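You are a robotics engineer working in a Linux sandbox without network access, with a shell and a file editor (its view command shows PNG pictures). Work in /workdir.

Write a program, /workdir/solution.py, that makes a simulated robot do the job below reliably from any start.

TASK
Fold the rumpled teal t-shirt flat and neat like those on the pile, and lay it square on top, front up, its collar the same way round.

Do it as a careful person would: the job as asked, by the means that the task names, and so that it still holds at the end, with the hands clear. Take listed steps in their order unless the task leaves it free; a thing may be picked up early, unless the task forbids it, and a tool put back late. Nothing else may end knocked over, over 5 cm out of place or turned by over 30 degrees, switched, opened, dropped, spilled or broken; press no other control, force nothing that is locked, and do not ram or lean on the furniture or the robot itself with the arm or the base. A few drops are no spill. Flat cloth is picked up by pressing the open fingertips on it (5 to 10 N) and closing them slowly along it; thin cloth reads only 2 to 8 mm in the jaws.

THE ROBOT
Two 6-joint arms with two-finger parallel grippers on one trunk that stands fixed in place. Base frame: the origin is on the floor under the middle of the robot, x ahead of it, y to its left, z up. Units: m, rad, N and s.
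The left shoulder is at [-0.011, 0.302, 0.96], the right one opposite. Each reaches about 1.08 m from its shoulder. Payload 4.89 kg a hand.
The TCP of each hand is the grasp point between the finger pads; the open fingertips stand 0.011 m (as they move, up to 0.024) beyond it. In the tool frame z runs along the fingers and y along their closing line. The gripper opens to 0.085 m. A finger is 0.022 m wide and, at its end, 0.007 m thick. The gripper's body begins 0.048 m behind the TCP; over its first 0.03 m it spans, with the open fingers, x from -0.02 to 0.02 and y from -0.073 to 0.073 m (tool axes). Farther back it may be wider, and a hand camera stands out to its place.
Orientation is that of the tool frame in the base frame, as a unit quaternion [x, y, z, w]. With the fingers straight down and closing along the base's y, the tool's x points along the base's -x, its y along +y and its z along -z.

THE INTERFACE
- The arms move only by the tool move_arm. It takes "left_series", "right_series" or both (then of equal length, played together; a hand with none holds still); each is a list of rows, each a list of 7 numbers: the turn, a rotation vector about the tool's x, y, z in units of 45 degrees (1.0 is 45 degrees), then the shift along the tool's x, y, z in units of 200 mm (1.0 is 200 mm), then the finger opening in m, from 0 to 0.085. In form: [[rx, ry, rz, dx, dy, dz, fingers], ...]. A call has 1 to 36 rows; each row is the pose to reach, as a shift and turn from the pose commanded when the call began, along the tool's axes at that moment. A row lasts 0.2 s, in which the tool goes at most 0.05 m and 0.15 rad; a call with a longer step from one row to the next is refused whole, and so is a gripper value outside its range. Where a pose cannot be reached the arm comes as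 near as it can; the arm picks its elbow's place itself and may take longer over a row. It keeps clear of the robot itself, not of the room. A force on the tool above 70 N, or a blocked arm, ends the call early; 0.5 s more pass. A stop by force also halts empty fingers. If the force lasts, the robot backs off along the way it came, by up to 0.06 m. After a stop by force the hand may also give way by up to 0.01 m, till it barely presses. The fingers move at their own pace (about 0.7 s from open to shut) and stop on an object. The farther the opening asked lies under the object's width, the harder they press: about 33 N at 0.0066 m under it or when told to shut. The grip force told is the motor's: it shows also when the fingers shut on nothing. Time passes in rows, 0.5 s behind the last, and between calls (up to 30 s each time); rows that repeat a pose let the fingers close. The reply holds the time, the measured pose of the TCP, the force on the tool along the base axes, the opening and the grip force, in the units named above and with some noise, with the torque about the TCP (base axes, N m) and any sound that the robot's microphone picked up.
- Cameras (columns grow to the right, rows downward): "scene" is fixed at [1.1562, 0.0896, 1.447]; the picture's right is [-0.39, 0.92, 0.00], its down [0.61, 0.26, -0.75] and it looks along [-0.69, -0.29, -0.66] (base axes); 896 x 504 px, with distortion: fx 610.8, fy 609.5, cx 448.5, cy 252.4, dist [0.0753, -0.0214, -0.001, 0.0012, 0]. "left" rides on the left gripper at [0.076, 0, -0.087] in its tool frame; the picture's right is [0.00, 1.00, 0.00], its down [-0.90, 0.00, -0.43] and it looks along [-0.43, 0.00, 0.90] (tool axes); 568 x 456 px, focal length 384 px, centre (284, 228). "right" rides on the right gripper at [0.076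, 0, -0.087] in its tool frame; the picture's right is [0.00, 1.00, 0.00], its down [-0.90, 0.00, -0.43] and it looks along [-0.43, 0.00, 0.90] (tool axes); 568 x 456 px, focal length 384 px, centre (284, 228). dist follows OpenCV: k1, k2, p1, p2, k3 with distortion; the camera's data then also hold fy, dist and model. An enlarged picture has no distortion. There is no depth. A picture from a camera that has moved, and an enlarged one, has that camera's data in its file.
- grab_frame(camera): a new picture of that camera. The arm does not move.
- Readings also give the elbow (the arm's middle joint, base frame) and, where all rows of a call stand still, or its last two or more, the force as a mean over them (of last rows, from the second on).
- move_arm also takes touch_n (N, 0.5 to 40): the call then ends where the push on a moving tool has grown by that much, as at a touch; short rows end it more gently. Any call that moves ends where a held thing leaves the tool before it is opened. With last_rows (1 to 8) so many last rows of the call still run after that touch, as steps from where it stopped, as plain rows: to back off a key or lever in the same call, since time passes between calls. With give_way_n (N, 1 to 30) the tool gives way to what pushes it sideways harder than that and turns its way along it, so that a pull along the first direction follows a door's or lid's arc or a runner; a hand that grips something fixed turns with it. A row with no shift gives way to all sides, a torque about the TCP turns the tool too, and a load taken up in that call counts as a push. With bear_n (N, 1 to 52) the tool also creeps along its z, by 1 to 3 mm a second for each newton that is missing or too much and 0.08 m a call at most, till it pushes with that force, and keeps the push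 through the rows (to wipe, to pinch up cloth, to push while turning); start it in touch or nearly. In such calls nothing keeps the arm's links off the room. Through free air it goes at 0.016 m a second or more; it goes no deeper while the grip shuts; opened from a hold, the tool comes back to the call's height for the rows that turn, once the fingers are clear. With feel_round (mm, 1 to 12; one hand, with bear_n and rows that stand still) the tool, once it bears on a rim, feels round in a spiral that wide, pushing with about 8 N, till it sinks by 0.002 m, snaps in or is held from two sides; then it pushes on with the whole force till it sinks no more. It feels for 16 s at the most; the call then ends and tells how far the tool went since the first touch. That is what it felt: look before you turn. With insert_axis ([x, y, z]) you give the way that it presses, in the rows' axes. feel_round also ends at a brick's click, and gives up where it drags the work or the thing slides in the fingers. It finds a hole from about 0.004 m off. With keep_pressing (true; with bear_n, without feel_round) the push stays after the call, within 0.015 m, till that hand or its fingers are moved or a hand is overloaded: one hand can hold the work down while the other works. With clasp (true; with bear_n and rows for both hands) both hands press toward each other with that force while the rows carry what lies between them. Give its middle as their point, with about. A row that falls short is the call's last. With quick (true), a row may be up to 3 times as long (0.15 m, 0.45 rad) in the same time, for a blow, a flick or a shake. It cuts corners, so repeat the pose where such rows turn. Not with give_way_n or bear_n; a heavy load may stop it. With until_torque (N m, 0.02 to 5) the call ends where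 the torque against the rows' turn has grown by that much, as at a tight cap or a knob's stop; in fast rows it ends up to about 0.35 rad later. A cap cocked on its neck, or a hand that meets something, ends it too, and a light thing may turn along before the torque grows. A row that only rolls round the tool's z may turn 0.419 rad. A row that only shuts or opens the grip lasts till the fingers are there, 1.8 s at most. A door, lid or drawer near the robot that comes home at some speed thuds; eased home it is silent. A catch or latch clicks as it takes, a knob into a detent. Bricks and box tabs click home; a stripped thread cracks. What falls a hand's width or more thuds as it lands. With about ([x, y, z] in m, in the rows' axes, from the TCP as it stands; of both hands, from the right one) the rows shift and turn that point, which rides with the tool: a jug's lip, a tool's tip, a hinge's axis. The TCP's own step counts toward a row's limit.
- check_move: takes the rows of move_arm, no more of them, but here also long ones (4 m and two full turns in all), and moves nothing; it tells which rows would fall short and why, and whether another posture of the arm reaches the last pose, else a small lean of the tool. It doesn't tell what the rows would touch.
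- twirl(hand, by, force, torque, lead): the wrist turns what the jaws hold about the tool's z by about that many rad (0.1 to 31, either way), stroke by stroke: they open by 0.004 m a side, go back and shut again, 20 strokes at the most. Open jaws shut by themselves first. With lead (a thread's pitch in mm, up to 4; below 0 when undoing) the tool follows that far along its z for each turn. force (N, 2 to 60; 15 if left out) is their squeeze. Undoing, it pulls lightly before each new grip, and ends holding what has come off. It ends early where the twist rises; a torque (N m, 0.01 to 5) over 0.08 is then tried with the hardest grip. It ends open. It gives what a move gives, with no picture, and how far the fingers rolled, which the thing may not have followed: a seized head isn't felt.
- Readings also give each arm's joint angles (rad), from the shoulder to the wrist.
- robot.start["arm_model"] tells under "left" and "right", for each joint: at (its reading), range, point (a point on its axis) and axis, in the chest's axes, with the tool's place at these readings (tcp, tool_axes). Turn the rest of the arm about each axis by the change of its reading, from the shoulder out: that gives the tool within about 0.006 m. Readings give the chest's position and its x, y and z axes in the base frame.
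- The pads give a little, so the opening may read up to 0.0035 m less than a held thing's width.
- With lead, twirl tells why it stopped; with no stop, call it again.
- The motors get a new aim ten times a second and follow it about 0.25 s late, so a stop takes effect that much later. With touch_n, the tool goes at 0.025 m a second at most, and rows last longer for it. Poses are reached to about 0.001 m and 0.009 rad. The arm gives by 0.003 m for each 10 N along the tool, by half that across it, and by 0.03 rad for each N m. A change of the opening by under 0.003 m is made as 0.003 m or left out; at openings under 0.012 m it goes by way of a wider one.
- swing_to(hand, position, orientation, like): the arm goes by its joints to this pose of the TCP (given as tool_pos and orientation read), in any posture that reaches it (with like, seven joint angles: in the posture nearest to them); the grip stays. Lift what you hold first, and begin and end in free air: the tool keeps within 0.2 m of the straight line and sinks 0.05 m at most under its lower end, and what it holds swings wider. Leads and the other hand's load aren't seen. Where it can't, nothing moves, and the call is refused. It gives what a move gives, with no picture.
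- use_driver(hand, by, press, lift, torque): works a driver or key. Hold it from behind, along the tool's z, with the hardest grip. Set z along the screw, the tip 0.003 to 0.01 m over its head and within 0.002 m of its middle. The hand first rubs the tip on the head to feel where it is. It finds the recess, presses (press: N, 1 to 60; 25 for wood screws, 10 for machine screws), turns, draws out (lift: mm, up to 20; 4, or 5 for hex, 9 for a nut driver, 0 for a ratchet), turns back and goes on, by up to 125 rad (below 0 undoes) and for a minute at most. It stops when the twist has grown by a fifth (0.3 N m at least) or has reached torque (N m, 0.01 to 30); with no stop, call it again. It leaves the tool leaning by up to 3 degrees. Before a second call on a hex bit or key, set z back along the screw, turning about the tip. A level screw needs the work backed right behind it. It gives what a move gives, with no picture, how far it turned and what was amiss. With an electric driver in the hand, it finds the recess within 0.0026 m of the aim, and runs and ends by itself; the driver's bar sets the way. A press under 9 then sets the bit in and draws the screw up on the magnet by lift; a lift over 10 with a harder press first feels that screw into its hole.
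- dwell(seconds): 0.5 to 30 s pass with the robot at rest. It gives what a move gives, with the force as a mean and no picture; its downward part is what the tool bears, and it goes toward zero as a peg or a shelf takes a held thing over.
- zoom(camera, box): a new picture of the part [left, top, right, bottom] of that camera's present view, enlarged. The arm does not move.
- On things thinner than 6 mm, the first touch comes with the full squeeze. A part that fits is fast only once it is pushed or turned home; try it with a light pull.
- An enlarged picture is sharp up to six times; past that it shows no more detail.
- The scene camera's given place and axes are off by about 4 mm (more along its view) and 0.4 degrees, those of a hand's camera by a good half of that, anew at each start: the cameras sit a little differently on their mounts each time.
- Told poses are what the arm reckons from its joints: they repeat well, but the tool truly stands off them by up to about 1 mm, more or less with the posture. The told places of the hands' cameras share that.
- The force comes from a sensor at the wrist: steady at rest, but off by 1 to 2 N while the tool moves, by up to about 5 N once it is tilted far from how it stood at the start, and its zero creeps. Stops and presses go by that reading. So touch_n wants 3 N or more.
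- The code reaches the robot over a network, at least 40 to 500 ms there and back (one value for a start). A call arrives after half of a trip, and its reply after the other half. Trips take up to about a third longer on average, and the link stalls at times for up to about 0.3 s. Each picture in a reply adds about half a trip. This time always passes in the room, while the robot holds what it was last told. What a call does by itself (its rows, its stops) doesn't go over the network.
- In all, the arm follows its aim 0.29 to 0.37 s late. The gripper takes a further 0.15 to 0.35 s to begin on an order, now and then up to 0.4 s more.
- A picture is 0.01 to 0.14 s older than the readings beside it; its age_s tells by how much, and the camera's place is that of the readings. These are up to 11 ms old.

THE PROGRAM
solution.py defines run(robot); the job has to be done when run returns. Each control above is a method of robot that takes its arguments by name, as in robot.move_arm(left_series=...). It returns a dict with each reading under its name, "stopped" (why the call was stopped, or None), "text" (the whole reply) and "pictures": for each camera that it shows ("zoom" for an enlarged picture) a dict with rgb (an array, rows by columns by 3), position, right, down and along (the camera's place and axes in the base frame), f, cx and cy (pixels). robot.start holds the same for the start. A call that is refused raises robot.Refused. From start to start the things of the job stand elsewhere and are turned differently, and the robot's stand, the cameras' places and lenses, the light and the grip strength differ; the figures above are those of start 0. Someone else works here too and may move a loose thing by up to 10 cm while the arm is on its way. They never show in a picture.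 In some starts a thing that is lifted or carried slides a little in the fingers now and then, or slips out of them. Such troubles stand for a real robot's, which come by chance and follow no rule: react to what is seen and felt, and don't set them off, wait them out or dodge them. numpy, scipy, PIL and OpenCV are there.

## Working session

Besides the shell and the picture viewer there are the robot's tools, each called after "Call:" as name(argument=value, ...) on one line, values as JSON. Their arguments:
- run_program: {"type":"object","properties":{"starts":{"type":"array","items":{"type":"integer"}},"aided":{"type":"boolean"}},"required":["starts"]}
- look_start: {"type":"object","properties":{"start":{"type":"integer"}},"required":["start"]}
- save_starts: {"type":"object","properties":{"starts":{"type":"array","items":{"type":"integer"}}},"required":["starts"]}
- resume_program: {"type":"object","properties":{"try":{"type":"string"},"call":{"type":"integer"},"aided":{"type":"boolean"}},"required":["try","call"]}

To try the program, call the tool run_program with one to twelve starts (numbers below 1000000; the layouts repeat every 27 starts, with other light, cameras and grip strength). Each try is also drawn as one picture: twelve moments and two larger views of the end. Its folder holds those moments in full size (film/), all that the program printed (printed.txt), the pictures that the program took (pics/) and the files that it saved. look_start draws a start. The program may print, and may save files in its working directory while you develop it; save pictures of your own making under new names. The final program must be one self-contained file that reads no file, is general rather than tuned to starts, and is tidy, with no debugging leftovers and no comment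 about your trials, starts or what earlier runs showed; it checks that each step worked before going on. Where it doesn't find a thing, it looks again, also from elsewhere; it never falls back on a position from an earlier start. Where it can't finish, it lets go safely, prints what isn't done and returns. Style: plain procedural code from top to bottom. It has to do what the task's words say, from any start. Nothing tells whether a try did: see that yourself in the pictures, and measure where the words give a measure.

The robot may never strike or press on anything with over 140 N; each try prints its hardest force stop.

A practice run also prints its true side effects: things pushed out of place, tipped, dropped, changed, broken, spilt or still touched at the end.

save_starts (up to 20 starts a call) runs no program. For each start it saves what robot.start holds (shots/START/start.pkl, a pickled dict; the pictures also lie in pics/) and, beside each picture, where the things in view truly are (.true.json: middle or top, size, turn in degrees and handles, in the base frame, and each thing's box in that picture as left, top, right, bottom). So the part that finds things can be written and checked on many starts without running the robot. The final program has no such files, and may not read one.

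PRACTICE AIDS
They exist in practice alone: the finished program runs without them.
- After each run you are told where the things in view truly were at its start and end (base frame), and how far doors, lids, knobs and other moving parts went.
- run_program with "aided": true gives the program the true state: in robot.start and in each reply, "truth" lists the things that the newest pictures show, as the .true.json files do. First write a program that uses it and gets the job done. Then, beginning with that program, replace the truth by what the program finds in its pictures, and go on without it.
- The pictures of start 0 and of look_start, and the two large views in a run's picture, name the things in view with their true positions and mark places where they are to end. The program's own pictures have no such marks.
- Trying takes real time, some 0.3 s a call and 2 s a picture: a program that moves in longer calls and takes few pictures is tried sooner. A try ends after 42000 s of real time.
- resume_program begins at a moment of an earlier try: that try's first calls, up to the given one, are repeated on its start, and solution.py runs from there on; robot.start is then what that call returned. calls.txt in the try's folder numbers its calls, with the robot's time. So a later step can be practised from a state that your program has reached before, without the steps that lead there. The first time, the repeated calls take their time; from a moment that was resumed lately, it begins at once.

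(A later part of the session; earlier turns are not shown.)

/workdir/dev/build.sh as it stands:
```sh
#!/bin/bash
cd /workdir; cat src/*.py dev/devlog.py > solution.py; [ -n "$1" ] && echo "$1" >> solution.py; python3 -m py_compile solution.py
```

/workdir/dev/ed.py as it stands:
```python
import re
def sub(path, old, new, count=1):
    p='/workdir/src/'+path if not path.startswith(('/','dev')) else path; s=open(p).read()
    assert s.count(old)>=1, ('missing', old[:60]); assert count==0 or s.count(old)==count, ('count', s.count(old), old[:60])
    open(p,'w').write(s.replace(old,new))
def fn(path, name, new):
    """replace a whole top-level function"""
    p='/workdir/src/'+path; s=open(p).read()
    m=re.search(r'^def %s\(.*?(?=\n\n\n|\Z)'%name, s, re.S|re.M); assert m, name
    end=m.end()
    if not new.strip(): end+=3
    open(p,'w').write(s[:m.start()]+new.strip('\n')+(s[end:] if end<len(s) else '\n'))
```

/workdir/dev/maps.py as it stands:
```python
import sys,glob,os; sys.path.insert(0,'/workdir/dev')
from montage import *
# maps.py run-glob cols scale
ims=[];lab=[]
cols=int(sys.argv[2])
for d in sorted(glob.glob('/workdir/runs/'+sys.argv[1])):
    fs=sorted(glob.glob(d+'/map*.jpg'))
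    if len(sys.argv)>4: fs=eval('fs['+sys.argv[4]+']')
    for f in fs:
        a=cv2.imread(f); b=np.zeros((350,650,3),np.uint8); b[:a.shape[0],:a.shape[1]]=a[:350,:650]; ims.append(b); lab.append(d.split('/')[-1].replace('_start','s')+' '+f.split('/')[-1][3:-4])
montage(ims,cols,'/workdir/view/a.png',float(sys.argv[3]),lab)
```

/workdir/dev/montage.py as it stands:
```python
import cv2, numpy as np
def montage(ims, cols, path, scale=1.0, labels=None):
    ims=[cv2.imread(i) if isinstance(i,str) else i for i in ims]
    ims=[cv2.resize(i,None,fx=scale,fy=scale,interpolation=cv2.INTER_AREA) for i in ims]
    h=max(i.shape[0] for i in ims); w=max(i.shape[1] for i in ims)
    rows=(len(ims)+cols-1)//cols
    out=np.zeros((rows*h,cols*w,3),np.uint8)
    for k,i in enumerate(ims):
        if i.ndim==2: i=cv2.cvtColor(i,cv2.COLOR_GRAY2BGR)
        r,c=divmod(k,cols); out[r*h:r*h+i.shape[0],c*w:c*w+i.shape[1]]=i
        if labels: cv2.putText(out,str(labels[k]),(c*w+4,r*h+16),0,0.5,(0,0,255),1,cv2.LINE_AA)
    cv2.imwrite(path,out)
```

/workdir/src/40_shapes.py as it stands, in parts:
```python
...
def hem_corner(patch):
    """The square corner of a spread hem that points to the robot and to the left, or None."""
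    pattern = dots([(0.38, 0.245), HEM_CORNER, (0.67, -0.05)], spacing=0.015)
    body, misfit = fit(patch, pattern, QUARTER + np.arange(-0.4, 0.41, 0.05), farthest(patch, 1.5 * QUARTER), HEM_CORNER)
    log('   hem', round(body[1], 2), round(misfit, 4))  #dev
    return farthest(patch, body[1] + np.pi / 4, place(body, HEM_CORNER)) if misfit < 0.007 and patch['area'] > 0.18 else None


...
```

```bash
cd /workdir && head -c 29000 src/60_steps.py
```

```text
# ---------------------------------------------------------------- spreading the shirt

def line_hold(left, right):
    """Pinch spots for two points that are to be held apart: the fingers close across the line between them."""
    angle = bearing(left - right)
    return {'left': (left, angle - np.pi), 'right': (right, angle)}


def abreast(x, y, span, height):
    return {hand: (above([x, y + side * span / 2], height), -side * QUARTER) for hand, side in SIDE.items()}


def lane():
    """The y round which the shirt is laid: clear of the wall and the pile, and in reach of both hands."""
    return min(max(ROOM['wall'] + 0.46, -0.16), PILE['side'] - 0.39)


def far_line(drop):
    """The x up to which cloth that hangs this low is drawn onto the table."""
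    return min(max(ROOM['edge'], 0.25) + drop + 0.04, ROOM['back'] - 0.075, 1.055)


def hang(robot, y, span, drop):
    """Lift the held cloth until it hangs free, at the place from which it is drawn out."""
    x = max(far_line(drop) - drop - 0.08, 0.24)
    here = (fingertip('left') + fingertip('right')) / 2
    apart = norm(fingertip('left') - fingertip('right'))
    carry(robot, raise_hands(SIDE, 0.025), raise_hands(SIDE, 0.09),
          abreast(0.6 * here[0] + 0.4 * x, (here[1] + y) / 2, min(span, (apart + span) / 2), 0.65 * drop),
          abreast(x + 0.03, y, span, drop), abreast(x, y, span, drop + 0.03), pace=BRISK, settle=1)
    check_hold(SIDE)


def lay_out(robot, y, span, drop):
    """Draw the hanging cloth out over the table, away from the robot, and let it go."""
    start, end = fingertip('left')[0], far_line(drop)
    low = 0.014 + 0.08 * max(end - 0.92, 0)
    carry(robot, abreast(start + 0.02, y, span, drop - 0.06), abreast(end - 0.25, y, span, 0.21),
          abreast(end - 0.06, y, span, 0.05), abreast(end, y, span, low))
    set_fingers(robot, SIDE, 0.035)


def tension():
    return (READ['right_force'][1] - READ['left_force'][1]) / 2


def stretch_out(robot):
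    """Lift the shirt by the two ends that are held, draw them apart until it is taut and lay it out."""
    span = 0.42
    hang(robot, lane(), span, 0.56)
    x = fingertip('left')[0]
    for wider in 0.51, 0.6, 0.66, 0.69, 0.71:
        if tension() > 2.5:
            break
        span = wider
        carry(robot, abreast(x, lane(), span, 0.55))
    log('   span', span, tension())  #dev
    lay_out(robot, lane(), span - 0.02 * (tension() > 4), 0.48)


def open_heap(robot, heap):
    """Take the heap by the largest end that sticks out toward the robot and by the next one to it."""
    for _ in range(3):
        eye = above([max(heap['outline'][:, 0].min() - 0.06, 0.3), heap['middle'][1]], 0.4)
        view = develop(glance(robot, {'right': viewpoint(eye, 0.35)})['right'], 'right')
        found = patches([view], ROOM['top'] + 0.008, PILE['side'] - 0.02)
        if not found:
            raise Trouble('the shirt has moved')
        moved = abs(found[0]['outline'][:, 0].min() - heap['outline'][:, 0].min()) + abs(found[0]['middle'][1] - heap['middle'][1])
        heap = found[0]
        if moved < 0.06:
            break
    save_map([view], heap)  #dev
    ends = [end for end in loose_ends(heap) if end[0][0] < heap['outline'][:, 0].min() + 0.12]
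    others = [end for end in ends if abs(end[0][1] - ends[0][0][1]) > 0.07]
    if not others:
        return False
    pair = sorted([ends[0], min(others, key=lambda end: norm(end[0] - ends[0][0]))], key=lambda end: -end[0][1])
    pinch(robot, heap, {hand: (tip - min(0.36 * length, 0.014) * heading(angle), wrap(angle, np.pi) - SIDE[hand] * QUARTER)
                        for hand, (tip, angle, length) in zip(SIDE, pair)})
    stretch_out(robot)
    return True


def take_near(robot, cloth, hand, tip):
    """Pinch the cloth with one hand, as near to a point of its outline as that hand gets."""
    park(robot, OTHER[hand])
    for depth in 0.015, 0.04, 0.08, 0.14, 0.2:
        spot = inward(cloth, tip, depth) if depth < 0.05 else tip + depth * heading(bearing(cloth['middle'] - tip))
        for yaw in -SIDE[hand] * QUARTER, 0, SIDE[hand] * QUARTER:
            if covers(cloth, spot) and spot[0] > ROOM['edge'] + 0.03 and pinch_aims({hand: (spot, yaw)})[1] < 0.005:
                return pinch(robot, cloth, {hand: (spot, yaw)})
    raise Trouble('the shirt lies out of reach')


def take_tail(robot, hand, height):
    """Hang the shirt from the other hand, trail it aside down to this height, and pinch the corner that hung lowest."""
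    holder, side = OTHER[hand], SIDE[hand]
    x = max(ROOM['edge'] + 0.15, 0.52)
    first, last = (PILE['side'] - 0.17, ROOM['wall'] + 0.14) if hand == 'left' else (PILE['side'] - 0.62, PILE['side'] - 0.03)

    def at(x, y, rise):
        return {holder: (above([x, y], rise), side * QUARTER)}

    park(robot, hand)
    carry(robot, raise_hands([holder], 0.03), raise_hands([holder], 0.2), at(0.48, first - 0.2 * side, 0.6), at(0.45, first - 0.1 * side, 0.86),
          pace=BRISK, settle=4)
    carry(robot, at(x, first, 0.7), at(x, first - 0.2 * side, height + 0.06), at(x, last, height), pace=BRISK)
    check_hold([holder])
    view = develop(glance(robot, {hand: viewpoint(above([x - 0.08, last + 0.4 * side], 0.58), 0.32)})[hand], hand)
    found = patches([view], ROOM['top'] + 0.004, PILE['side'] - 0.01)
    if not found:
        raise Trouble('the end of the shirt was not seen')
    save_map([view], found[0])  #dev
    tip = farthest(found[0], side * QUARTER)
    pinch(robot, found[0], {hand: (inward(found[0], tip, 0.016), -side * QUARTER)})


def open_by_corners(robot, shirt):
    """Get a hem corner into the left hand and the sleeve across from it into the right, and lay the shirt out by them."""
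    corner = hem_corner(shirt)
    if corner is not None:
        take_near(robot, shirt, 'left', corner)
    else:
        take_near(robot, shirt, 'right', farthest(shirt, -2.8))
        take_tail(robot, 'left', 0.36)
        set_fingers(robot, ['right'], WIDE)
    take_tail(robot, 'right', 0.55)
    stretch_out(robot)


def open_by_side(robot, shirt):
    """Lift the shirt by the shoulder and hem corner of one side, if both show, and lay it flat with its collar to the right."""
    for collar, side in collars(shirt):
        angle, mirror = collar[1], [1, side]
        shoulder = edge_point(shirt, place(collar, (0.13, 0.17 * side)), angle + side * 2.68, 0.14)
        corner = farthest(shirt, angle + side * np.pi / 4, place(collar, HEM_CORNER * mirror), 0.16)
        length = norm(corner - place(collar, COLLAR_TIP * mirror))
        log('   side', side, round(length, 3), local(collar, corner), local(collar, shoulder))  #dev
        if (np.sin(angle) > 0 and 0.57 < length < 0.74 and norm(local(collar, corner) - HEM_CORNER * mirror) < 0.15
                and norm(local(collar, shoulder) - SHOULDER * mirror) < 0.05):
            pinch(robot, shirt, line_hold(inward(shirt, corner, 0.018), inward(shirt, shoulder, 0.016)))
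            hang(robot, lane() + 0.03, 0.588, 0.56)
            lay_out(robot, lane() + 0.03, 0.588, 0.56)
            return True
    return False


# ---------------------------------------------------------------- folding

def strip_width():
    """How wide the shirt is folded: under the pile's width, since its side folds fill out when it is carried."""
    return PILE['size'][1] - 0.036


def lay_by_line(robot, shirt, hem, shoulder, angle):
    """Lift the shirt by both ends of a fold line and lay it out again with that fold along its far side."""
    pinch(robot, shirt, line_hold(hem - 0.02 * heading(angle), shoulder + 0.018 * heading(angle)), opening=0.05, least=0.0027)
    span = norm(fingertip('left') - fingertip('right')) + max(0.636 - norm(hem - shoulder), 0) + 0.006
    hang(robot, lane() + 0.018, span, 0.5)
    lay_out(robot, lane() + 0.018, span, 0.5)


def turn_over(robot, shirt):
    """Lift the spread shirt along its near fold line and lay it face down; that side falls onto its back."""
    flat = near_half(shirt)
    if not flat or not shows_print(shirt) or abs(local(flat[1], middle_of(shirt['print']))[1]) > 0.05:
        return False
    body, collar = flat
    half = strip_width() / 2
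    side = max(local(body, edge_point(shirt, place(body, (u, 0)), body[1] + QUARTER))[1] for u in (0.54, 0.58, 0.62))
    hem = edge_point(shirt, place(body, (0.5, side - HEM_CORNER[1] + half - 0.005)), body[1])
    shoulder = edge_point(shirt, place(collar, (0.15, half + 0.012)), collar[1] + np.pi)
    lay_by_line(robot, shirt, hem, shoulder, body[1])
    return True


def swing_over(robot, line, height, lead_in=(), stroke=0.0):
    """Carry the held points in an arc over a line (a frame) and let go. A stroke onward lays the pinched tips flat."""
    start = lead_in[-1] if lead_in else stance()
    spots = {hand: local(line, aim[0][:2]) for hand, aim in start.items()}

    def at(turn, beyond=0.0):
        return {hand: (above(place(line, (u, v * np.cos(turn) - np.sign(v) * beyond)),
                             0.005 + 0.75 * abs(v) * np.sin(turn) + height * min(turn, 1)),) for hand, (u, v) in spots.items()}

    carry(robot, *lead_in, *[at(turn) for turn in np.linspace(0, np.pi, 8)[1:]])
    set_fingers(robot, SIDE, 0.035)
    if stroke:
        play(robot, plan([at(np.pi, stroke)]))


def fold_near_side(robot, shirt):
    """Fold the near side and its sleeve onto the back, having drawn the shirt close enough for the next fold."""
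    flat = near_half(shirt)
    if not flat or shows_print(shirt):
        return False
    body, collar = flat
    far = edge_line(shirt, body, np.linspace(0.07, 0.6, 12), -1)
    half = local(far, collar[0])[1] - 0.005
    bulge = -local(far, shirt['outline'])[:, 1].min()
    log('   far edge', round(far[1], 3), 'half', round(half, 3), 'bulge', round(bulge, 3))  #dev
    if abs(half - strip_width() / 2) > 0.022 or abs(far[1] - body[1] - 0.015) > 0.09 or bulge > 0.025:
        return False
    width = strip_width() + 0.031 + np.clip(half - strip_width() / 2, -0.003, 0.003)
    line = place(far, (0, width)), far[1] - 0.04
    corner = farthest(shirt, body[1] + np.pi / 4, place(body, HEM_CORNER))
    on_table = {**shirt, 'outline': shirt['outline'][shirt['outline'][:, 0] > ROOM['edge'] + 0.02]}
    sleeve = farthest(on_table, body[1] + QUARTER + 0.4, place(collar, SLEEVE_TIP), 0.12)
    pinch(robot, shirt, {'left': (inward(shirt, corner, 0.018), -QUARTER), 'right': (inward(shirt, sleeve, 0.018), QUARTER)})
    pull = max(place(line, (0.33, 0))[0] - max(0.61, ROOM['edge'] + 0.04), 0)
    lead_in = []
    if pull > 0.02:
        lead_in = [{hand: (above(fingertip(hand) - [way, 0, 0], 0.02),) for hand in SIDE} for way in (0.01, pull + 0.003)]
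        line = line[0] - [pull, 0], line[1]
    swing_over(robot, line, 0.014, lead_in, stroke=0.025)
    return True


def reopen(robot, shirt):
    """Lift a badly folded strip by its far fold, so that the near side falls open again."""
    (middle, angle), size, _ = oblong(shirt, QUARTER)
    if abs(size[0] - HEM_CORNER[0]) > 0.07 or shows_print(shirt):
        return False
    far = edge_line(shirt, (middle, angle), np.linspace(-0.27, 0.27, 12), -1)
    hem, shoulder = (edge_point(shirt, place(far, (0, 0.018)), far[1] + turn, 0.4) for turn in (0, np.pi))
    lay_by_line(robot, shirt, hem, shoulder, far[1])
    return True


def fold_in_half(robot, shirt):
    """Fold the hem end of the strip up toward the collar."""
    (middle, angle), size, filled = oblong(shirt, QUARTER)
    stations = np.linspace(-0.27, 0.27, 12)
    near, far = (edge_line(shirt, (middle, angle), stations, side) for side in (1, -1))
    width = norm(near[0] - far[0])
    log('   strip', middle, round(angle, 3), size, round(filled, 2), 'width', round(width, 3), 'taper', round(near[1] - far[1], 3))  #dev
    if abs(size[0] - HEM_CORNER[0]) > 0.05 or abs(width - strip_width() - 0.005) > 0.022 or size[1] > width + 0.05:
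        return False
    axis = (near[0] + far[0]) / 2, (near[1] + far[1]) / 2
    spots = {}
    for hand, side in SIDE.items():
        rim = edge_point(shirt, place(axis, (size[0] / 2 - 0.05, 0)), axis[1] + side * QUARTER)
        hem = edge_point(shirt, place((rim, axis[1]), (-0.05, -0.02 * side)), axis[1])
        spots[hand] = hem - 0.016 * heading(axis[1]), axis[1] - QUARTER
    pinch(robot, shirt, spots, least=0.003)
    collar_end = local(axis, shirt['outline'])[:, 0].min()
    swing_over(robot, (place(axis, (collar_end + PILE['size'][0] + 0.029, 0)), axis[1] - QUARTER), 0.022, stroke=0.04)
    return True


# ---------------------------------------------------------------- stacking

def across(spot, height, angle, half, tilt=0.0):
    """Both hands, turned by angle, at half to either side of a spot: the right one lies toward angle."""
    return {hand: (above(spot - side * half * heading(angle), height), angle, tilt * heading(angle + QUARTER)) for hand, side in SIDE.items()}


def way_onto_pile(middle, half):
    """Waypoints that set the hanging packet's collar down at the pile's far edge and lay the rest toward the near one."""
    length = PILE['size'][0]
    way = [(length + 0.012, length + 0.045, 0), (length + 0.015, length - 0.02, 0), (0.52 * length, 0.57 * length, 0.2),
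           (0.065, 0.08, 0.4), (0.022, 0.022, 0.5), (-0.015, 0.028, 0.5)]
    return [across(middle + (along - length / 2) * heading(PILE['facing']), PILE['height'] + height, PILE['facing'] - QUARTER, half, tilt)
            for along, height, tilt in way]


def shift_needed(half, most):
    """How far to the right the pile had best be for both hands to lay the packet on it without strain."""
    shifts, costs = np.arange(0, max(most, 0) + 0.01, 0.04), []
    for shift in shifts:
        now, worst = stance(), 0
        for waypoint in way_onto_pile(PILE['middle'] + (shift - 0.04) * heading(PILE['facing'] - QUARTER), half):
            now, fault = choose_leans(waypoint, now)
            worst = max(worst, fault)
        backward = max(-0.2 - lean @ heading(PILE['facing']) for _, _, lean in now.values())
        costs.append(30 * worst + 2 * max(backward, 0) + shift)
    return shifts[np.argmin(costs)]


def stack(robot, shirt):
    """Lift the packet by the corners of its fold and lay it on the pile; that turns it front up."""
    (middle, angle), size, filled = oblong(shirt, QUARTER)
    log('   packet', middle, round(angle, 3), size, round(filled, 2))  #dev
    if abs(size - [PILE['size'][0], strip_width() + 0.02]).max() > 0.035 or filled < 0.76:
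        return False
    corners = {}
    for hand, side in SIDE.items():
        rim = edge_point(shirt, place((middle, angle), (size[0] / 2 - 0.035, 0)), angle + side * QUARTER)
        corners[hand] = edge_point(shirt, place((rim, angle), (-0.05, -0.018 * side)), angle) - 0.012 * heading(angle)
    half, fold = norm(corners['left'] - corners['right']) / 2 + 0.001, (corners['left'] + corners['right']) / 2
    measure_pile(robot)
    shift = shift_needed(half, PILE['side'] - shirt['outline'][:, 1].max() - 0.075)
    log('   shift', shift)  #dev
    if shift > 0:
        PILE.setdefault('home', PILE['middle'])
        push_pile(robot, -shift - 0.01)
        measure_pile(robot)
    pinch(robot, shirt, {hand: (spot, angle - QUARTER) for hand, spot in corners.items()}, opening=0.05, least=0.003)
    way = way_onto_pile(PILE['middle'], half)
    high = size[0] + PILE['height'] + 0.05
    lift = [across(fold - back * heading(angle), height, angle - QUARTER, half) for back, height in ((0.012, 0.08), (0.12, 0.26), (0.17, 0.38))]
    start, end = fold - 0.17 * heading(angle), (way[0]['left'][0] + way[0]['right'][0])[:2] / 2
    turn = [across(start + k * (end - start), high, angle - QUARTER + k * (PILE['facing'] - angle), half) for k in (0.2, 0.4, 0.6, 0.8)]
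    carry(robot, *lift, *turn, way[0], settle=2)
    check_hold(SIDE)
    carry(robot, *way[1:-1])
    set_fingers(robot, SIDE, 0.035)
    carry(robot, way[-1])
    carry(robot, raise_hands(SIDE, 0.16), {'left': (above(fingertip('left'), 0.3), 0), 'right': (above([0.5, -0.2], 0.35), 0)}, pace=FAST)
    return True


def overhang(patch, side):
    """How far a patch stands out over one side of the pile at the most, and where along it."""
    along, aside = local((PILE['middle'], PILE['facing']), patch['outline']).T
    out = side * aside - PILE['size'][1] / 2
    return out.max(), along[out > out.max() - 0.004].mean()


def tuck_in(robot, side, along):
    """Nudge what stands out over one side of the pile back in, with the fingers just over the pile."""
    def at(out, rise):
        spot = place((PILE['middle'], PILE['facing']), (along, side * (PILE['size'][1] / 2 + out)))
        return {'left': (above(spot, PILE['height'] + rise), PILE['facing'] + side * QUARTER, 0.3 * heading(PILE['facing'] - side * QUARTER))}

    GRIP['left'] = 0.045
    carry(robot, at(0.06, 0.1), at(0.06, 0.01), pace=FAST)
    carry(robot, at(0.052, -0.01), at(0.024, -0.006), at(0.018, 0.007), at(0.01, 0.007), at(-0.012, 0.007), at(-0.012, 0.007),
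          at(0.01, 0.009), at(0.03, 0.02), at(0.04, 0.09))


def square_up(robot):
    """Tuck in the sides of the stacked shirt. Returns what is still wrong with it, or None."""
    for rounds_left in range(3, -1, -1):
        patch = look_at_pile(robot, PILE['height'] + 0.01)
        log('   stacked', *oblong(patch, PILE['facing'])[1:], profile(patch))  #dev
        if rounds_left == 3: dev_final(robot); park(robot, 'right')  #dev
        bulges = [(side, overhang(patch, side)[1]) for side in (1, -1) if overhang(patch, side)[0] > 0.008]
        if not bulges or not rounds_left:
            break
        for side, along in bulges:
            tuck_in(robot, side, along)
    points = local((PILE['middle'], PILE['facing']), patch['outline'])
    if shows_print(patch): log('   print off', middle_of(patch['print']) - PILE['print'])  #dev
    if not shows_print(patch) or norm(middle_of(patch['print']) - PILE['print']) > 0.035:
        return 'the shirt does not lie like those under it'
    if (abs(points) - PILE['size'] / 2).max() > 0.027 or (np.ptp(points, axis=0) - PILE['size']).max() > 0.032:
        return 'the shirt stands out over the pile'
    return None


def take_off(robot):
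    """Lift the shirt off the pile and set it down on the table."""
    patch = look_at_pile(robot, PILE['height'] + 0.01)
    pinch(robot, patch, {'left': (PILE['middle'], 0)}, opening=0.05, level=PILE['height'] + 0.006)
    carry(robot, raise_hands(['left'], 0.3), {'left': (above([min(PILE['middle'][0], 0.7), PILE['middle'][1]], 0.65), 0)})
    check_hold(['left'])
    let_go(robot)


# ---------------------------------------------------------------- the job

def let_go(robot):
    """Lower whatever is still held onto the table, open the hands and take them clear."""
    held = [hand for hand in SIDE if holding(hand)]
    height = max([fingertip(hand)[2] - ROOM['top'] for hand in held], default=0)
    if height > 0.14:
        x, y = max(ROOM['edge'] + 0.2, 0.52), (ROOM['wall'] + PILE['side']) / 2
        play(robot, plan([raise_hands(SIDE, 0.2), abreast(x - 0.05, y, 0.3, min(height + 0.05, 0.6)), abreast(x + 0.08, y, 0.3, 0.3),
                          abreast(x + 0.12, y, 0.3, 0.09)]), BRISK)
    set_fingers(robot, SIDE, 0.05)
    for _ in range(3):
        if not play(robot, plan([raise_hands(SIDE, 0.25)]), BRISK):
            return
        for hand, (tip, yaw, lean) in stance().items():
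            play(robot, [{hand: (tip + np.r_[0.05 * heading(bearing(tip - fingertip(OTHER[hand]))), 0.03], yaw, lean)}])


def fold_and_stack(robot, untouched):
    """Look at the shirt and do the step that it is ready for, over and over, until it has been laid on the pile."""
    folds = flips = mishaps = 0
    for _ in range(DEV_ROUNDS):
        dev_checkpoint(folds, untouched)  #dev
        try:
            return_pile(robot)
            shirt = look_at_shirt(robot, (0.004, 0.005, 0.008, 0.011)[folds])
            if mishaps >= 2:
                folds = flips = 0
                open_by_corners(robot, shirt)
            elif folds >= 3 and stack(robot, shirt):
                return
            elif folds >= 2 and fold_in_half(robot, shirt):
                folds = 3
            elif folds >= 1 and fold_near_side(robot, shirt):
                folds = 2
            elif turn_over(robot, shirt) or folds >= 2 and reopen(robot, shirt):
                folds = 1
            elif flips < 4 and open_by_side(robot, shirt):
                folds, flips = 0, flips + 1
            elif not (untouched and open_heap(robot, shirt)):
                folds = flips = 0
                open_by_corners(robot, shirt)
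            mishaps, untouched = 0, False
        except (Trouble, robot.Refused) as trouble:
            log('TROUBLE', trouble)  #dev
            print('Trying again:', trouble)
            mishaps += 1
            if mishaps > 5:
                raise
            let_go(robot)
    raise Trouble('the shirt would not lie flat and folded')


def run(robot):
    READ.update(robot.start)
    AIMED.update({hand: pose(hand) for hand in SIDE})
    GRIP.update(dict.fromkeys(SIDE, WIDE))
    PILE.clear()
    try:
        survey(robot)
        for first in True, False:
            fold_and_stack(robot, first and DEV_HEAP)
            fault = square_up(robot)
            return_pile(robot)
            log('FAULT', fault)  #dev
            if not fault or not first:
                break
            take_off(robot)
    except (Trouble, robot.Refused) as trouble:
        fault = f'the shirt is not folded on the pile: {trouble}'
    try:
        let_go(robot)
        return_pile(robot)
        dev_final(robot)  #dev
        for hand in SIDE:
            park(robot, hand)
    except (Trouble, robot.Refused) as trouble:
        print('Not tidied up:', trouble)
    log('END', fault)  #dev
    print(f'Not done: {fault}.' if fault else 'The shirt lies folded on the pile.')
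```

```bash
cd /workdir && python3 - <<'E'
exec(open('dev/ed.py').read())
sub('40_shapes.py', "if misfit < 0.007 and patch['area'] > 0.18", "if misfit < 0.0038 and patch['area'] > 0.18", 1)
E
rm -rf /tmp/variants; dev/build.sh; cat dev/sum dev/lg dev/fin.py; ls runs | tail -15
```

```text
#!/bin/bash
# sum run-number [grep -E pattern]
for d in /workdir/runs/$1_*; do echo "--- ${d##*/}"; dev/lg ${d##*/} 0 100000 900 | sed -E 's/^([0-9.]*\]) move .*(\[.(left|right) hand out of reach, approached as far as the arm can)/\1 SHORT \3/; s/^([0-9.]*\]) move .*(stopped in row.{0,70}).*/\1 STOP \2/' | grep -v -e '] move' -e '] truth' -e '=== stage' -e 'changed by as much' | grep -E "${2:-.}" | cut -c1-200; done
#!/bin/bash
# lg run t0 t1
awk -v a=$2 -v b=$3 '{s=$0; sub(/^\[ *[0-9]+ +/,"",s); t=s+0; if(t>=a&&t<=b) print s}' /workdir/runs/$1/log.txt | sed 's/array//g; s/  */ /g; s/ g[0-9.]*//g; s/\[ /[/g; s/ \]/]/g; s/\([^0-9]\)0\./\1./g' | cut -c1-${4:-220}
import sys,glob; sys.path.insert(0,'/workdir/dev')
from montage import *
top=[];side=[];lab=[]
for d in [d for d in sorted(glob.glob(f'/workdir/runs/{sys.argv[1]}_*')) if 'stacked' in open(d+'/log.txt').read()]:
    top.append(cv2.imread(sorted(glob.glob(d+'/pics/*left.png'))[-1])[20:380,134:434]); side.append(cv2.resize(cv2.imread(sorted(glob.glob(d+'/pics/*right.png'))[-1])[190:350,100:440][::-1,::-1],(300,141))); lab.append(d.split('/')[-1])
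montage([np.vstack(p) for p in zip(top,side)],6,'/workdir/view/b.png',1,lab)
035_start4
035_start7
035_start9
036_start1
036_start12
036_start13
036_start14
036_start18
036_start19
036_start21
036_start22
036_start24
036_start3
036_start6
036_start7
```

Call:
run_program(starts=[7,12,24,19,1,14], aided=true)

```text
start 7: the program ran to its end; ended at 652 s after 309 calls; force stops 0; side effects: none; picture: runs/037_start7/film.png
truly, at the start (base frame, m): rumpled teal t-shirt middle [0.403, -0.271, 0.783], its own corners (two of the hem, then the upper outer ends) [[0.284, -0.215, 0.745], [0.43, -0.27, 0.747], [0.273, -0.34, 0.742], [0.352, -0.183, 0.741]], the middle of its top edge [0.516, -0.357, 0.746], 14% lying open
truly, at the end (base frame, m): rumpled teal t-shirt middle [0.38, 0.486, 0.794], its own corners (two of the hem, then the upper outer ends) [[0.486, 0.618, 0.78], [0.411, 0.425, 0.786], [0.481, 0.439, 0.785], [0.454, 0.521, 0.784]], the middle of its top edge [0.573, 0.477, 0.781], 31% lying open; folded teal t-shirt middle [0.405, 0.479, 0.769], turned -90.0 degrees; folded teal t-shirt middle [0.426, 0.471, 0.749], turned -95.0 degrees
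Not done: the shirt does not lie like those under it.

start 12: the program ran to its end; ended at 667 s after 282 calls; force stops 0; side effects: none; picture: runs/037_start12/film.png
truly, at the start (base frame, m): rumpled teal t-shirt middle [0.454, -0.183, 0.783], its own corners (two of the hem, then the upper outer ends) [[0.322, -0.197, 0.745], [0.476, -0.168, 0.747], [0.378, -0.309, 0.742], [0.364, -0.133, 0.741]], the middle of its top edge [0.595, -0.199, 0.746], 14% lying open
truly, at the end (base frame, m): rumpled teal t-shirt middle [0.395, 0.483, 0.792], its own corners (two of the hem, then the upper outer ends) [[0.519, 0.561, 0.781], [0.537, 0.325, 0.783], [0.502, 0.515, 0.786], [0.469, 0.455, 0.787]], the middle of its top edge [0.574, 0.496, 0.781], 30% lying open; folded teal t-shirt middle [0.408, 0.475, 0.769], turned -89.0 degrees; folded teal t-shirt middle [0.428, 0.465, 0.749], turned -92.0 degrees
Trying again: stopped in row 12 (left hand): the held thing left the tool; the commanded pose is now the measured one
The shirt lies folded on the pile.

start 24: the program ran to its end; ended at 536 s after 267 calls; force stops 0; side effects: none; picture: runs/037_start24/film.png
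truly, at the start (base frame, m): rumpled teal t-shirt middle [0.378, -0.287, 0.783], its own corners (two of the hem, then the upper outer ends) [[0.251, -0.322, 0.745], [0.398, -0.268, 0.747], [0.325, -0.423, 0.742], [0.281, -0.253, 0.741]], the middle of its top edge [0.52, -0.278, 0.746], 14% lying open
truly, at the end (base frame, m): rumpled teal t-shirt middle [0.371, 0.48, 0.794], its own corners (two of the hem, then the upper outer ends) [[0.515, 0.591, 0.792], [0.433, 0.359, 0.79], [0.466, 0.543, 0.808], [0.467, 0.471, 0.79]], the middle of its top edge [0.566, 0.481, 0.781], 29% lying open; folded teal t-shirt middle [0.407, 0.48, 0.769], turned -87.0 degrees; folded teal t-shirt middle [0.425, 0.481, 0.749], turned -90.0 degrees
Not done: the shirt stands out over the pile.

start 19: the program ran to its end; ended at 193 s after 104 calls; force stops 0; side effects: none; picture: runs/037_start19/film.png
truly, at the start (base frame, m): rumpled teal t-shirt middle [0.475, -0.305, 0.783], its own corners (two of the hem, then the upper outer ends) [[0.346, -0.278, 0.745], [0.501, -0.297, 0.747], [0.365, -0.402, 0.742], [0.405, -0.23, 0.741]], the middle of its top edge [0.606, -0.362, 0.746], 14% lying open
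truly, at the end (base frame, m): rumpled teal t-shirt middle [0.436, 0.441, 0.793], its own corners (two of the hem, then the upper outer ends) [[0.563, 0.505, 0.784], [0.571, 0.33, 0.791], [0.542, 0.484, 0.796], [0.495, 0.416, 0.785]], the middle of its top edge [0.624, 0.438, 0.781], 29% lying open; folded teal t-shirt middle [0.459, 0.434, 0.769], turned -88.0 degrees
The shirt lies folded on the pile.

start 1: the program ran to its end; ended at 210 s after 105 calls; force stops 0; side effects: none; picture: runs/037_start1/film.png
truly, at the start (base frame, m): rumpled teal t-shirt middle [0.752, -0.239, 0.783], its own corners (two of the hem, then the upper outer ends) [[0.622, -0.264, 0.745], [0.773, -0.222, 0.747], [0.687, -0.371, 0.742], [0.658, -0.197, 0.741]], the middle of its top edge [0.894, -0.242, 0.746], 14% lying open
truly, at the end (base frame, m): rumpled teal t-shirt middle [0.798, 0.494, 0.792], its own corners (two of the hem, then the upper outer ends) [[0.95, 0.567, 0.783], [0.952, 0.382, 0.787], [0.902, 0.517, 0.794], [0.883, 0.503, 0.785]], the middle of its top edge [0.965, 0.491, 0.781], 27% lying open
The shirt lies folded on the pile.

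start 14: the program ran to its end; ended at 235 s after 112 calls; force stops 0; side effects: none; picture: runs/037_start14/film.png
truly, at the start (base frame, m): rumpled teal t-shirt middle [0.652, -0.314, 0.783], its own corners (two of the hem, then the upper outer ends) [[0.52, -0.323, 0.745], [0.675, -0.299, 0.747], [0.572, -0.437, 0.742], [0.564, -0.261, 0.741]], the middle of its top edge [0.793, -0.334, 0.746], 14% lying open
truly, at the end (base frame, m): rumpled teal t-shirt middle [0.608, 0.444, 0.793], its own corners (two of the hem, then the upper outer ends) [[0.731, 0.54, 0.788], [0.746, 0.34, 0.784], [0.708, 0.491, 0.789], [0.702, 0.422, 0.794]], the middle of its top edge [0.791, 0.456, 0.781], 29% lying open; folded teal t-shirt middle [0.616, 0.435, 0.769], turned -86.0 degrees; folded teal t-shirt middle [0.631, 0.442, 0.749], turned -89.0 degrees
The shirt lies folded on the pile.
```

```bash
cd /workdir; dev/sum 037 'SHORT|STOP|TROUB|strain|far edge|strip|packet|shift|stacked|back \[|print off|FAULT|span|^.*\] pile'; python3 dev/fin.py 037
```

```text
--- 037_start1
27.6] pile [.809 .487] .016 [.349 .277]
54.6] span .71 1.6
106.4] far edge 1.558 half .116 bulge .009
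122.5] strip [.763 -.124] 1.554 [.68 .25] .9 width .234 taper -.028
140.0] packet [.762 -.288] 1.512 [.343 .249] .9
142.8] pile [.81 .487] .016 [.351 .277]
142.8] shift .36
152.9] pile [.816 .123] .022 [.351 .287]
177.3] stacked [.348 .302] .8860660729238029 (([-.18 , .168]), [[-138, -137, -137, -142, -145, -147], [138, 137, 144, 150, 153, 153]])
190.3] stacked [.349 .298] .8852731913350246 (([-.179, .168]), [[-138, -137, -137, -142, -145, -147], [138, 138, 143, 147, 146, 148]])
190.3] print off [-.002 .01]
200.1] back [-.004 .001] .013
200.1] FAULT None
--- 037_start12
29.1] pile [.412 .487] .008 [.354 .278]
57.3] span .71 1.1
107.9] far edge 1.569 half .113 bulge .012
124.9] strip [.676 -.12] 1.571 [.678 .258] .88 width .235 taper -.049
146.6] packet [.677 -.283] 1.543 [.347 .256] .89
149.9] pile [.413 .486] -.0 [.352 .278]
149.9] shift .36
160.1] pile [.412 .124] -.0 [.354 .286]
186.1] stacked [.391 .294] .8674590006389843 (([-.21 , .178]), [[-138, -136, -142, -144, -138, -138], [138, 138, 144, 146, 150, 150]])
191.9] print off [.001 .014]
201.3] back [-.018 .004] -.0
201.3] FAULT the shirt stands out over the pile
266.4] STOP stopped in row 12 (left hand): the held thing left the tool; the commanded pose is n
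266.4] TROUBLE stopped in row 12 (left hand): the held thing left the tool; the commanded pose is now the measured one
335.5] span .69 3.6
413.3] span .66 3.2
464.7] span .71 1.3
515.5] far edge 1.573 half .118 bulge .012
531.6] strip [.668 -.115] 1.571 [.68 .254] .91 width .239 taper -.038
551.8] packet [.666 -.272] 1.571 [.354 .262] .88
554.9] pile [.41 .477] -.0 [.354 .284]
554.9] shift .36
565.3] pile [.411 .111] .0 [.356 .276]
597.0] stacked [.375 .33] .8237580207151861 (([-.195, .185]), [[-131, -135, -143, -149, -159, -161], [137, 145, 151, 163, 165, 165]])
617.2] stacked [.372 .317] .8492497614816515 (([-.193, .185]), [[-131, -137, -141, -147, -149, -149], [137, 143, 149, 157, 159, 159]])
631.9] stacked [.373 .319] .8401244003791347 (([-.195, .187]), [[-131, -137, -143, -149, -151, -157], [135, 143, 149, 153, 155, 155]])
646.4] stacked [.372 .314] .8496738053447087 (([-.193, .185]), [[-131, -137, -141, -147, -147, -153], [137, 143, 149, 153, 153, 155]])
646.4] print off [.003 .009]
656.5] back [-.004 -.009] .066
656.5] FAULT None
--- 037_start14
31.5] pile [.612 .438] .008 [.354 .276]
55.0] span .71 .55
107.0] far edge 1.577 half .116 bulge .013
124.0] strip [.742 -.147] 1.555 [.682 .247] .92 width .237 taper -.014
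146.6] packet [.737 -.299] 1.544 [.352 .249] .9
149.7] pile [.611 .437] .024 [.353 .278]
149.7] shift .04
158.3] pile [.617 .388] .053 [.352 .278]
186.1] stacked [.372 .301] .874949446419173 (([-.182, .192]), [[-132, -132, -136, -138, -138, -137], [135, 143, 146, 154, 161, 161]])
199.7] stacked [.372 .29] .8966928507976727 (([-.182, .192]), [[-131, -131, -136, -138, -137, -137], [136, 142, 147, 148, 150, 150]])
208.2] stacked [.371 .287] .89517904362555 (([-.181, .192]), [[-133, -131, -134, -138, -138, -137], [134, 141, 144, 143, 145, 149]])
216.7] stacked [.372 .286] .8955706149220662 (([-.181, .192]), [[-132, -132, -136, -138, -138, -137], [135, 142, 144, 143, 144, 144]])
216.7] print off [.02 .006]
224.2] back [.007 .002] .08
224.2] FAULT None
--- 037_start19
24.5] pile [.461 .437] .016 [.357 .281]
42.3] span .71 1.5
89.9] far edge 1.58 half .121 bulge .01
103.7] strip [.673 -.146] 1.584 [.684 .254] .92 width .242 taper -.023
123.3] packet [.672 -.305] 1.547 [.36 .259] .9
125.6] pile [.461 .437] .015 [.355 .28]
125.6] shift .28
134.5] pile [.468 .146] .036 [.357 .28]
156.3] stacked [.384 .304] .8630071271929827 (([-.193, .188]), [[-134, -134, -140, -148, -151, -151], [142, 145, 147, 151, 152, 151]])
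174.3] stacked [.383 .29] .8809098161308176 (([-.193, .188]), [[-133, -134, -140, -143, -143, -142], [141, 143, 144, 143, 145, 145]])
174.3] print off [.002 .]
183.2] back [-.006 -.002] .043
183.2] FAULT None
--- 037_start24
27.8] pile [.411 .488] .0 [.352 .278]
45.0] span .71 .04999999999999993
91.4] far edge 1.588 half .119 bulge .013
106.5] strip [.679 -.122] 1.571 [.682 .252] .91 width .238 taper -.028
125.7] packet [.683 -.278] 1.571 [.354 .268] .86
127.8] pile [.411 .488] .0 [.352 .278]
127.8] shift .36
137.8] pile [.407 .127] -.011 [.355 .288]
161.9] stacked [.381 .32] .8128609054189457 (([-.21 , .187]), [[-139, -148, -165, -167, -139, -142], [137, 138, 137, 137, 140, 140]])
173.4] stacked [.384 .311] .826161391327891 (([-.212, .189]), [[-139, -146, -155, -155, -139, -140], [139, 138, 137, 137, 140, 140]])
180.6] stacked [.384 .307] .8346792088972175 (([-.212, .187]), [[-139, -144, -153, -153, -139, -140], [137, 138, 137, 137, 140, 140]])
187.8] stacked [.388 .303] .8371002420113222 (([-.212, .189]), [[-137, -144, -149, -149, -139, -140], [139, 139, 137, 139, 142, 142]])
187.8] print off [.004 .013]
197.0] back [-.011 -.] -.108
197.0] FAULT the shirt stands out over the pile
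268.1] span .71 -.5
333.4] span .71 3.3
375.7] span .71 -.55
422.1] far edge 1.568 half .122 bulge .008
440.4] strip [.674 -.123] 1.555 [.682 .264] .91 width .25 taper -.022
456.6] packet [.672 -.282] 1.523 [.353 .271] .89
458.9] pile [.411 .479] -.0 [.356 .28]
458.9] shift .32
467.9] pile [.412 .151] .0 [.354 .276]
492.3] stacked [.406 .306] .8183618274896163 (([-.222, .182]), [[-151, -163, -167, -165, -157, -145], [135, 137, 137, 137, 137, 137]])
504.6] stacked [.399 .295] .8393152907253439 (([-.22, .18]), [[-145, -149, -153, -151, -141, -141], [135, 137, 139, 139, 139, 137]])
511.7] stacked [.398 .292] .845145960092275 (([-.218, .18]), [[-143, -145, -151, -151, -141, -141], [135, 137, 139, 139, 137, 137]])
518.8] stacked [.395 .291] .8492129147939864 (([-.216, .18]), [[-143, -145, -149, -149, -141, -141], [135, 137, 137, 139, 139, 137]])
518.8] print off [-.001 .008]
527.3] back [-.022 -.005] .032
527.3] FAULT the shirt stands out over the pile
--- 037_start7
25.7] pile [.41 .488] .015 [.351 .276]
45.3] span .71 1.6
97.6] far edge 1.576 half .116 bulge .01
116.1] strip [.68 -.117] 1.571 [.676 .25] .89 width .231 taper -.039
144.7] packet [.672 -.27] 1.571 [.334 .254] .91
147.2] pile [.41 .488] .015 [.352 .276]
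147.2] shift .36
157.0] pile [.413 .127] .0 [.352 .292]
185.5] stacked [.382 .294] .8626455817929264 (([-.209, .171]), [[-141, -141, -151, -151, -137, -137], [141, 139, 137, 141, 141, 141]])
190.7] print off [-.019 .014]
199.9] back [-.014 -.003] -.064
199.9] FAULT the shirt stands out over the pile
275.6] span .71 1.1
339.4] span .71 1.35
381.7] span .71 1.25
450.8] span .71 .9
517.2] far edge 1.563 half .134 bulge .009
531.2] strip [.672 -.1] 1.571 [.69 .266] .9 width .255 taper -.012
557.9] packet [.674 -.251] 1.571 [.356 .282] .87
560.5] pile [.414 .48] -.029 [.355 .284]
560.5] shift .32
569.8] pile [.405 .156] -.0 [.356 .278]
594.0] stacked [.387 .305] .858304683221398 (([-.199, .185]), [[-134, -136, -146, -134, -136, -138], [142, 150, 150, 160, 160, 150]])
606.4] stacked [.386 .306] .8586672884166672 (([-.199, .185]), [[-134, -138, -148, -136, -138, -138], [144, 152, 152, 160, 160, 152]])
620.0] stacked [.387 .308] .8486612990761699 (([-.201, .185]), [[-134, -134, -148, -134, -136, -138], [144, 152, 152, 160, 162, 154]])
633.4] stacked [.383 .308] .8564199237645391 (([-.199, .183]), [[-134, -136, -150, -134, -136, -138], [146, 152, 152, 160, 160, 152]])
633.4] print off [.031 -.022]
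642.5] back [-.019 .008] .026
642.5] FAULT the shirt does not lie like those under it
```

View /workdir/view/b.png

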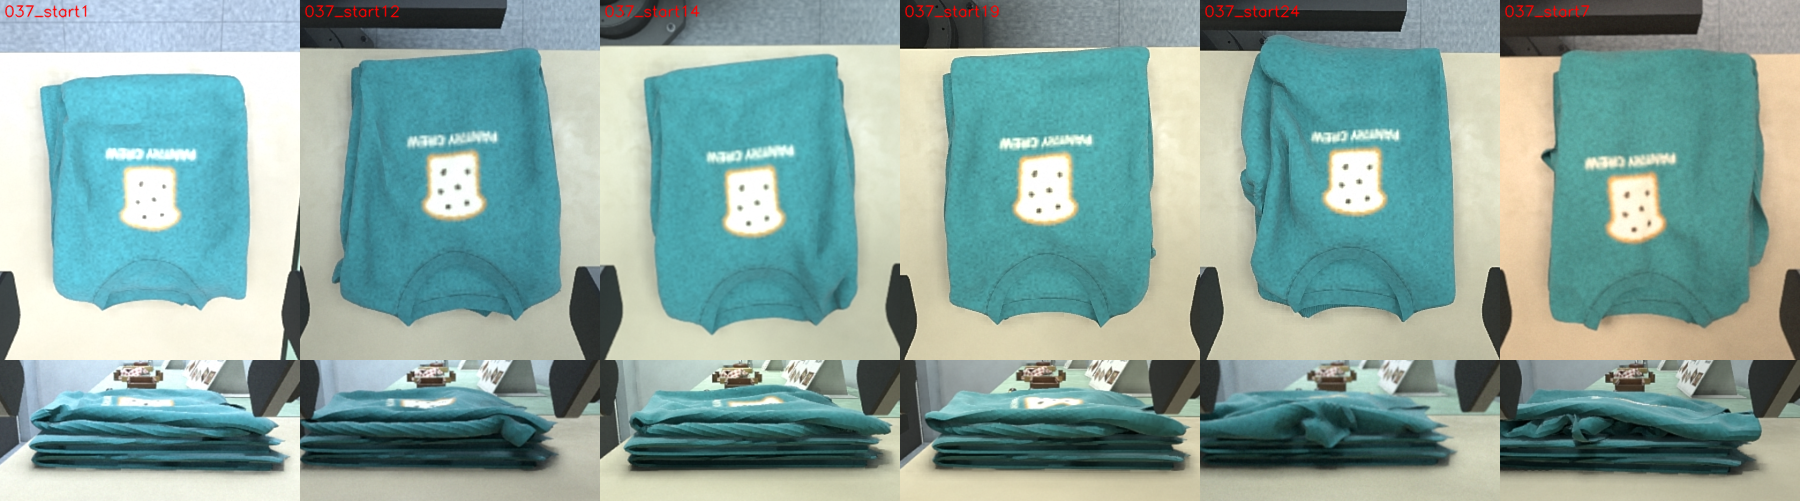

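```bash
cd /workdir && dev/lg 037_start12 158 187 330; echo; dev/lg 037_start19 134 157 330; echo; dev/lg 037_start14 158 187 330; python3 dev/maps.py '037_start12' 6 0.5 '0:14'
```

```text
160.1] move 7 q l [.444 .116 1.189] ln[-.42 .] off[-1 0 0]3 F[.4, -.4, .0] w.0851 
160.1] pile [.412 .124] -.0 [.354 .286]
160.1] pinch [.58 -.127 -.028 -.028] [.791 -.14 -.028 .797] .0
163.6] move 10 q r [.79 -.14 .751] ln[.46 .48] off[0 0 4]5 F[-.7, -.2, 5.0] w.0504 l [.582 -.128 .746] ln[. -.01] off[2 0 4]9 F[-1.4, .0, 7.8] w.0513 
166.6] move 1 r [.789 -.139 .753] ln[.46 .48] off[-1 1 6]13 F[-3.6, 2.4, 9.6] w.0053 l [.583 -.128 .749] ln[.01 -.01] off[3 0 7]14 F[2.4, -1.5, 12.6] w.008 
174.4] move 34 l [.6 .231 1.176] ln[. .] off[-1 1 -1]8 F[-.5, -1.2, -.7] w.0064 r [.601 .018 1.177] ln[-. .] off[0 0 0]5 F[.4, 1.7, -.3] w.0037 
178.3] move 15 l [.257 .23 .801] ln[.02 .37] off[0 -1 1]12 F[2.3, -1.0, 5.7] w.0071 r [.256 .017 .801] ln[.5 .] off[-1 -1 1]5 F[.6, 3.0, -1.2] w.0037 
180.5] move 1 l [.257 .23 .8] ln[.02 .37] off[0 -1 1]10 F[-.1, .5, .4] w.0347 r [.257 .017 .801] ln[.5 .] off[0 -1 1]2 F[-.2, .9, -1.5] w.0357 
181.7] move 1 l [.22 .23 .805] ln[-.05 .39] off[0 0 -1]5 F[1.4, .7, .6] w.0352 r [.219 .017 .806] ln[.5 .] off[-1 -1 0]2 F[-.3, 1.6, -1.7] w.0357 
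184.0] move 7 q l [.219 .23 1.039] ln[-.08 .19] off[-1 0 0]10 F[.6, .4, .1] w.0352 r [.499 -.201 1.091] ln[-. .] off[-1 -1 1]5 F[.3, .7, -.2] w.0357 
186.1] move 5 q l [.444 .125 1.189] ln[-.42 -.01] off[-1 1 -1]6 F[.8, -.4, .3] w.0851 
186.1] stacked [.391 .294] .8674590006389843 (([-.21 , .178]), [[-138, -136, -142, -144, -138, -138], [138, 138, 144, 146, 150, 150]])

134.5] move 7 q l [.467 .149 1.19] ln[-.36 -.] off[0 1 -1]4 F[-.5, -.1, -1.1] w.0851 
134.5] pile [.468 .146] .036 [.357 .28]
134.5] pinch [.566 -.139 -.024 -.024] [.787 -.149 -.024 -.024] .0
137.6] move 10 q r [.785 -.148 .744] ln[-.12 .] off[-2 1 1]6 F[-.4, .3, 1.9] w.0504 l [.566 -.14 .746] ln[. -.01] off[-1 -1 4]14 F[-1.1, -1.0, 8.5] w.0508 
139.3] move 1 r [.786 -.149 .747] ln[-.12 -.] off[-1 1 5]8 F[.2, .0, 7.4] w.0055 l [.567 -.14 .749] ln[. -.02] off[1 -1 6]19 F[.8, -1.7, 14.3] w.0085 
145.9] move 29 l [.655 .266 1.179] ln[. -.] off[0 2 -1]3 F[.3, -1.2, -.7] w.008 r [.66 .042 1.181] ln[.01 .02] off[-3 1 0]5 F[.0, .4, -.6] w.0048 
149.6] move 15 l [.308 .253 .801] ln[.04 .3] off[0 1 1]6 F[3.8, -1.2, 3.5] w.008 r [.314 .029 .802] ln[.5 .02] off[-2 0 1]7 F[.8, 1.0, -.5] w.0048 
151.2] move 1 l [.308 .253 .8] ln[.03 .31] off[0 1 -1]3 F[.4, -.9, 1.6] w.0347 r [.314 .028 .802] ln[.5 .02] off[-2 -1 1]7 F[.0, .5, -.8] w.0347 
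152.3] move 1 l [.271 .252 .806] ln[.05 .42] off[0 1 -1]7 F[1.2, -.4, 1.1] w.0352 r [.276 .026 .807] ln[.52 .02] off[-3 -1 1]4 F[.6, .8, -.9] w.0347 
154.6] move 7 q l [.271 .253 1.039] ln[-.08 .08] off[0 1 -1]5 F[.3, -.2, .0] w.0352 r [.498 -.201 1.091] ln[-. .] off[-2 -1 0]5 F[-.3, .3, -.5] w.0347 
156.3] move 5 q l [.471 .148 1.19] ln[-.36 -.] off[0 2 -2]5 F[-.9, -.2, .1] w.0851 
156.3] stacked [.384 .304] .8630071271929827 (([-.193, .188]), [[-134, -134, -140, -148, -151, -151], [142, 145, 147, 151, 152, 151]])

158.3] move 7 q l [.614 .387 1.191] ln[-.36 .] off[-1 0 0]5 F[.9, 1.6, -.2] w.0851 
158.3] pile [.617 .388] .053 [.352 .278]
158.3] pinch [.64 -.137 -.027 -.027] [.847 -.146 -.027 -.027] .0
161.8] move 10 q r [.848 -.148 .745] ln[-.17 .] off[0 -3 2]6 F[-.6, -.5, 3.3] w.0503 l [.641 -.138 .746] ln[-. -.01] off[1 -1 4]10 F[-.3, -.9, 8.8] w.0507 
163.7] move 1 r [.848 -.148 .747] ln[-.18 -.] off[1 -2 5]7 F[-.4, -1.0, 8.2] w.0051 l [.643 -.138 .75] ln[.01 -.01] off[3 -1 7]13 F[1.5, .0, 12.5] w.0072 
171.6] move 34 l [.799 .503 1.176] ln[. -.] off[0 0 0]5 F[-.4, -1.4, -.1] w.0065 r [.811 .292 1.175] ln[.67 .68] off[1 -1 -1]4 F[2.0, -.2, .5] w.0044 
176.5] move 15 l [.457 .484 .801] ln[.21 -.] off[0 -1 1]8 F[1.3, -1.4, 2.0] w.0068 r [.471 .274 .8] ln[.5 .02] off[2 -1 -1]5 F[1.6, .6, .0] w.0044 
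178.1] move 1 l [.457 .483 .801] ln[.2 -.01] off[0 -1 0]6 F[.4, -.8, .7] w.0348 r [.471 .274 .799] ln[.5 .02] off[2 -1 -2]5 F[.6, .3, -.5] w.0355 
179.2] move 1 l [.419 .481 .806] ln[.09 -.05] off[-1 -1 0]3 F[.6, -.5, .5] w.0348 r [.433 .272 .806] ln[.5 .02] off[2 -1 -1]6 F[.2, -.6, -.3] w.0355 
182.1] move 7 q l [.418 .481 1.04] ln[. -.] off[-1 0 0]6 F[.3, .0, .5] w.0348 r [.5 -.2 1.09] ln[. .01] off[-1 -1 0]7 F[-.8, -.3, .0] w.0355 
184.2] move 5 q l [.619 .388 1.191] ln[-.36 -.] off[0 0 0]3 F[.7, 1.6, -.6] w.0851 
186.1] move 2 q l [.621 .395 1.211] ln[-.36 -.] off[-1 0 0]4 F[.9, 1.5, -.8] w.0851 
186.1] stacked [.372 .301] .874949446419173 (([-.182, .192]), [[-132, -132, -136, -138, -138, -137], [135, 143, 146, 154, 161, 161]])
```

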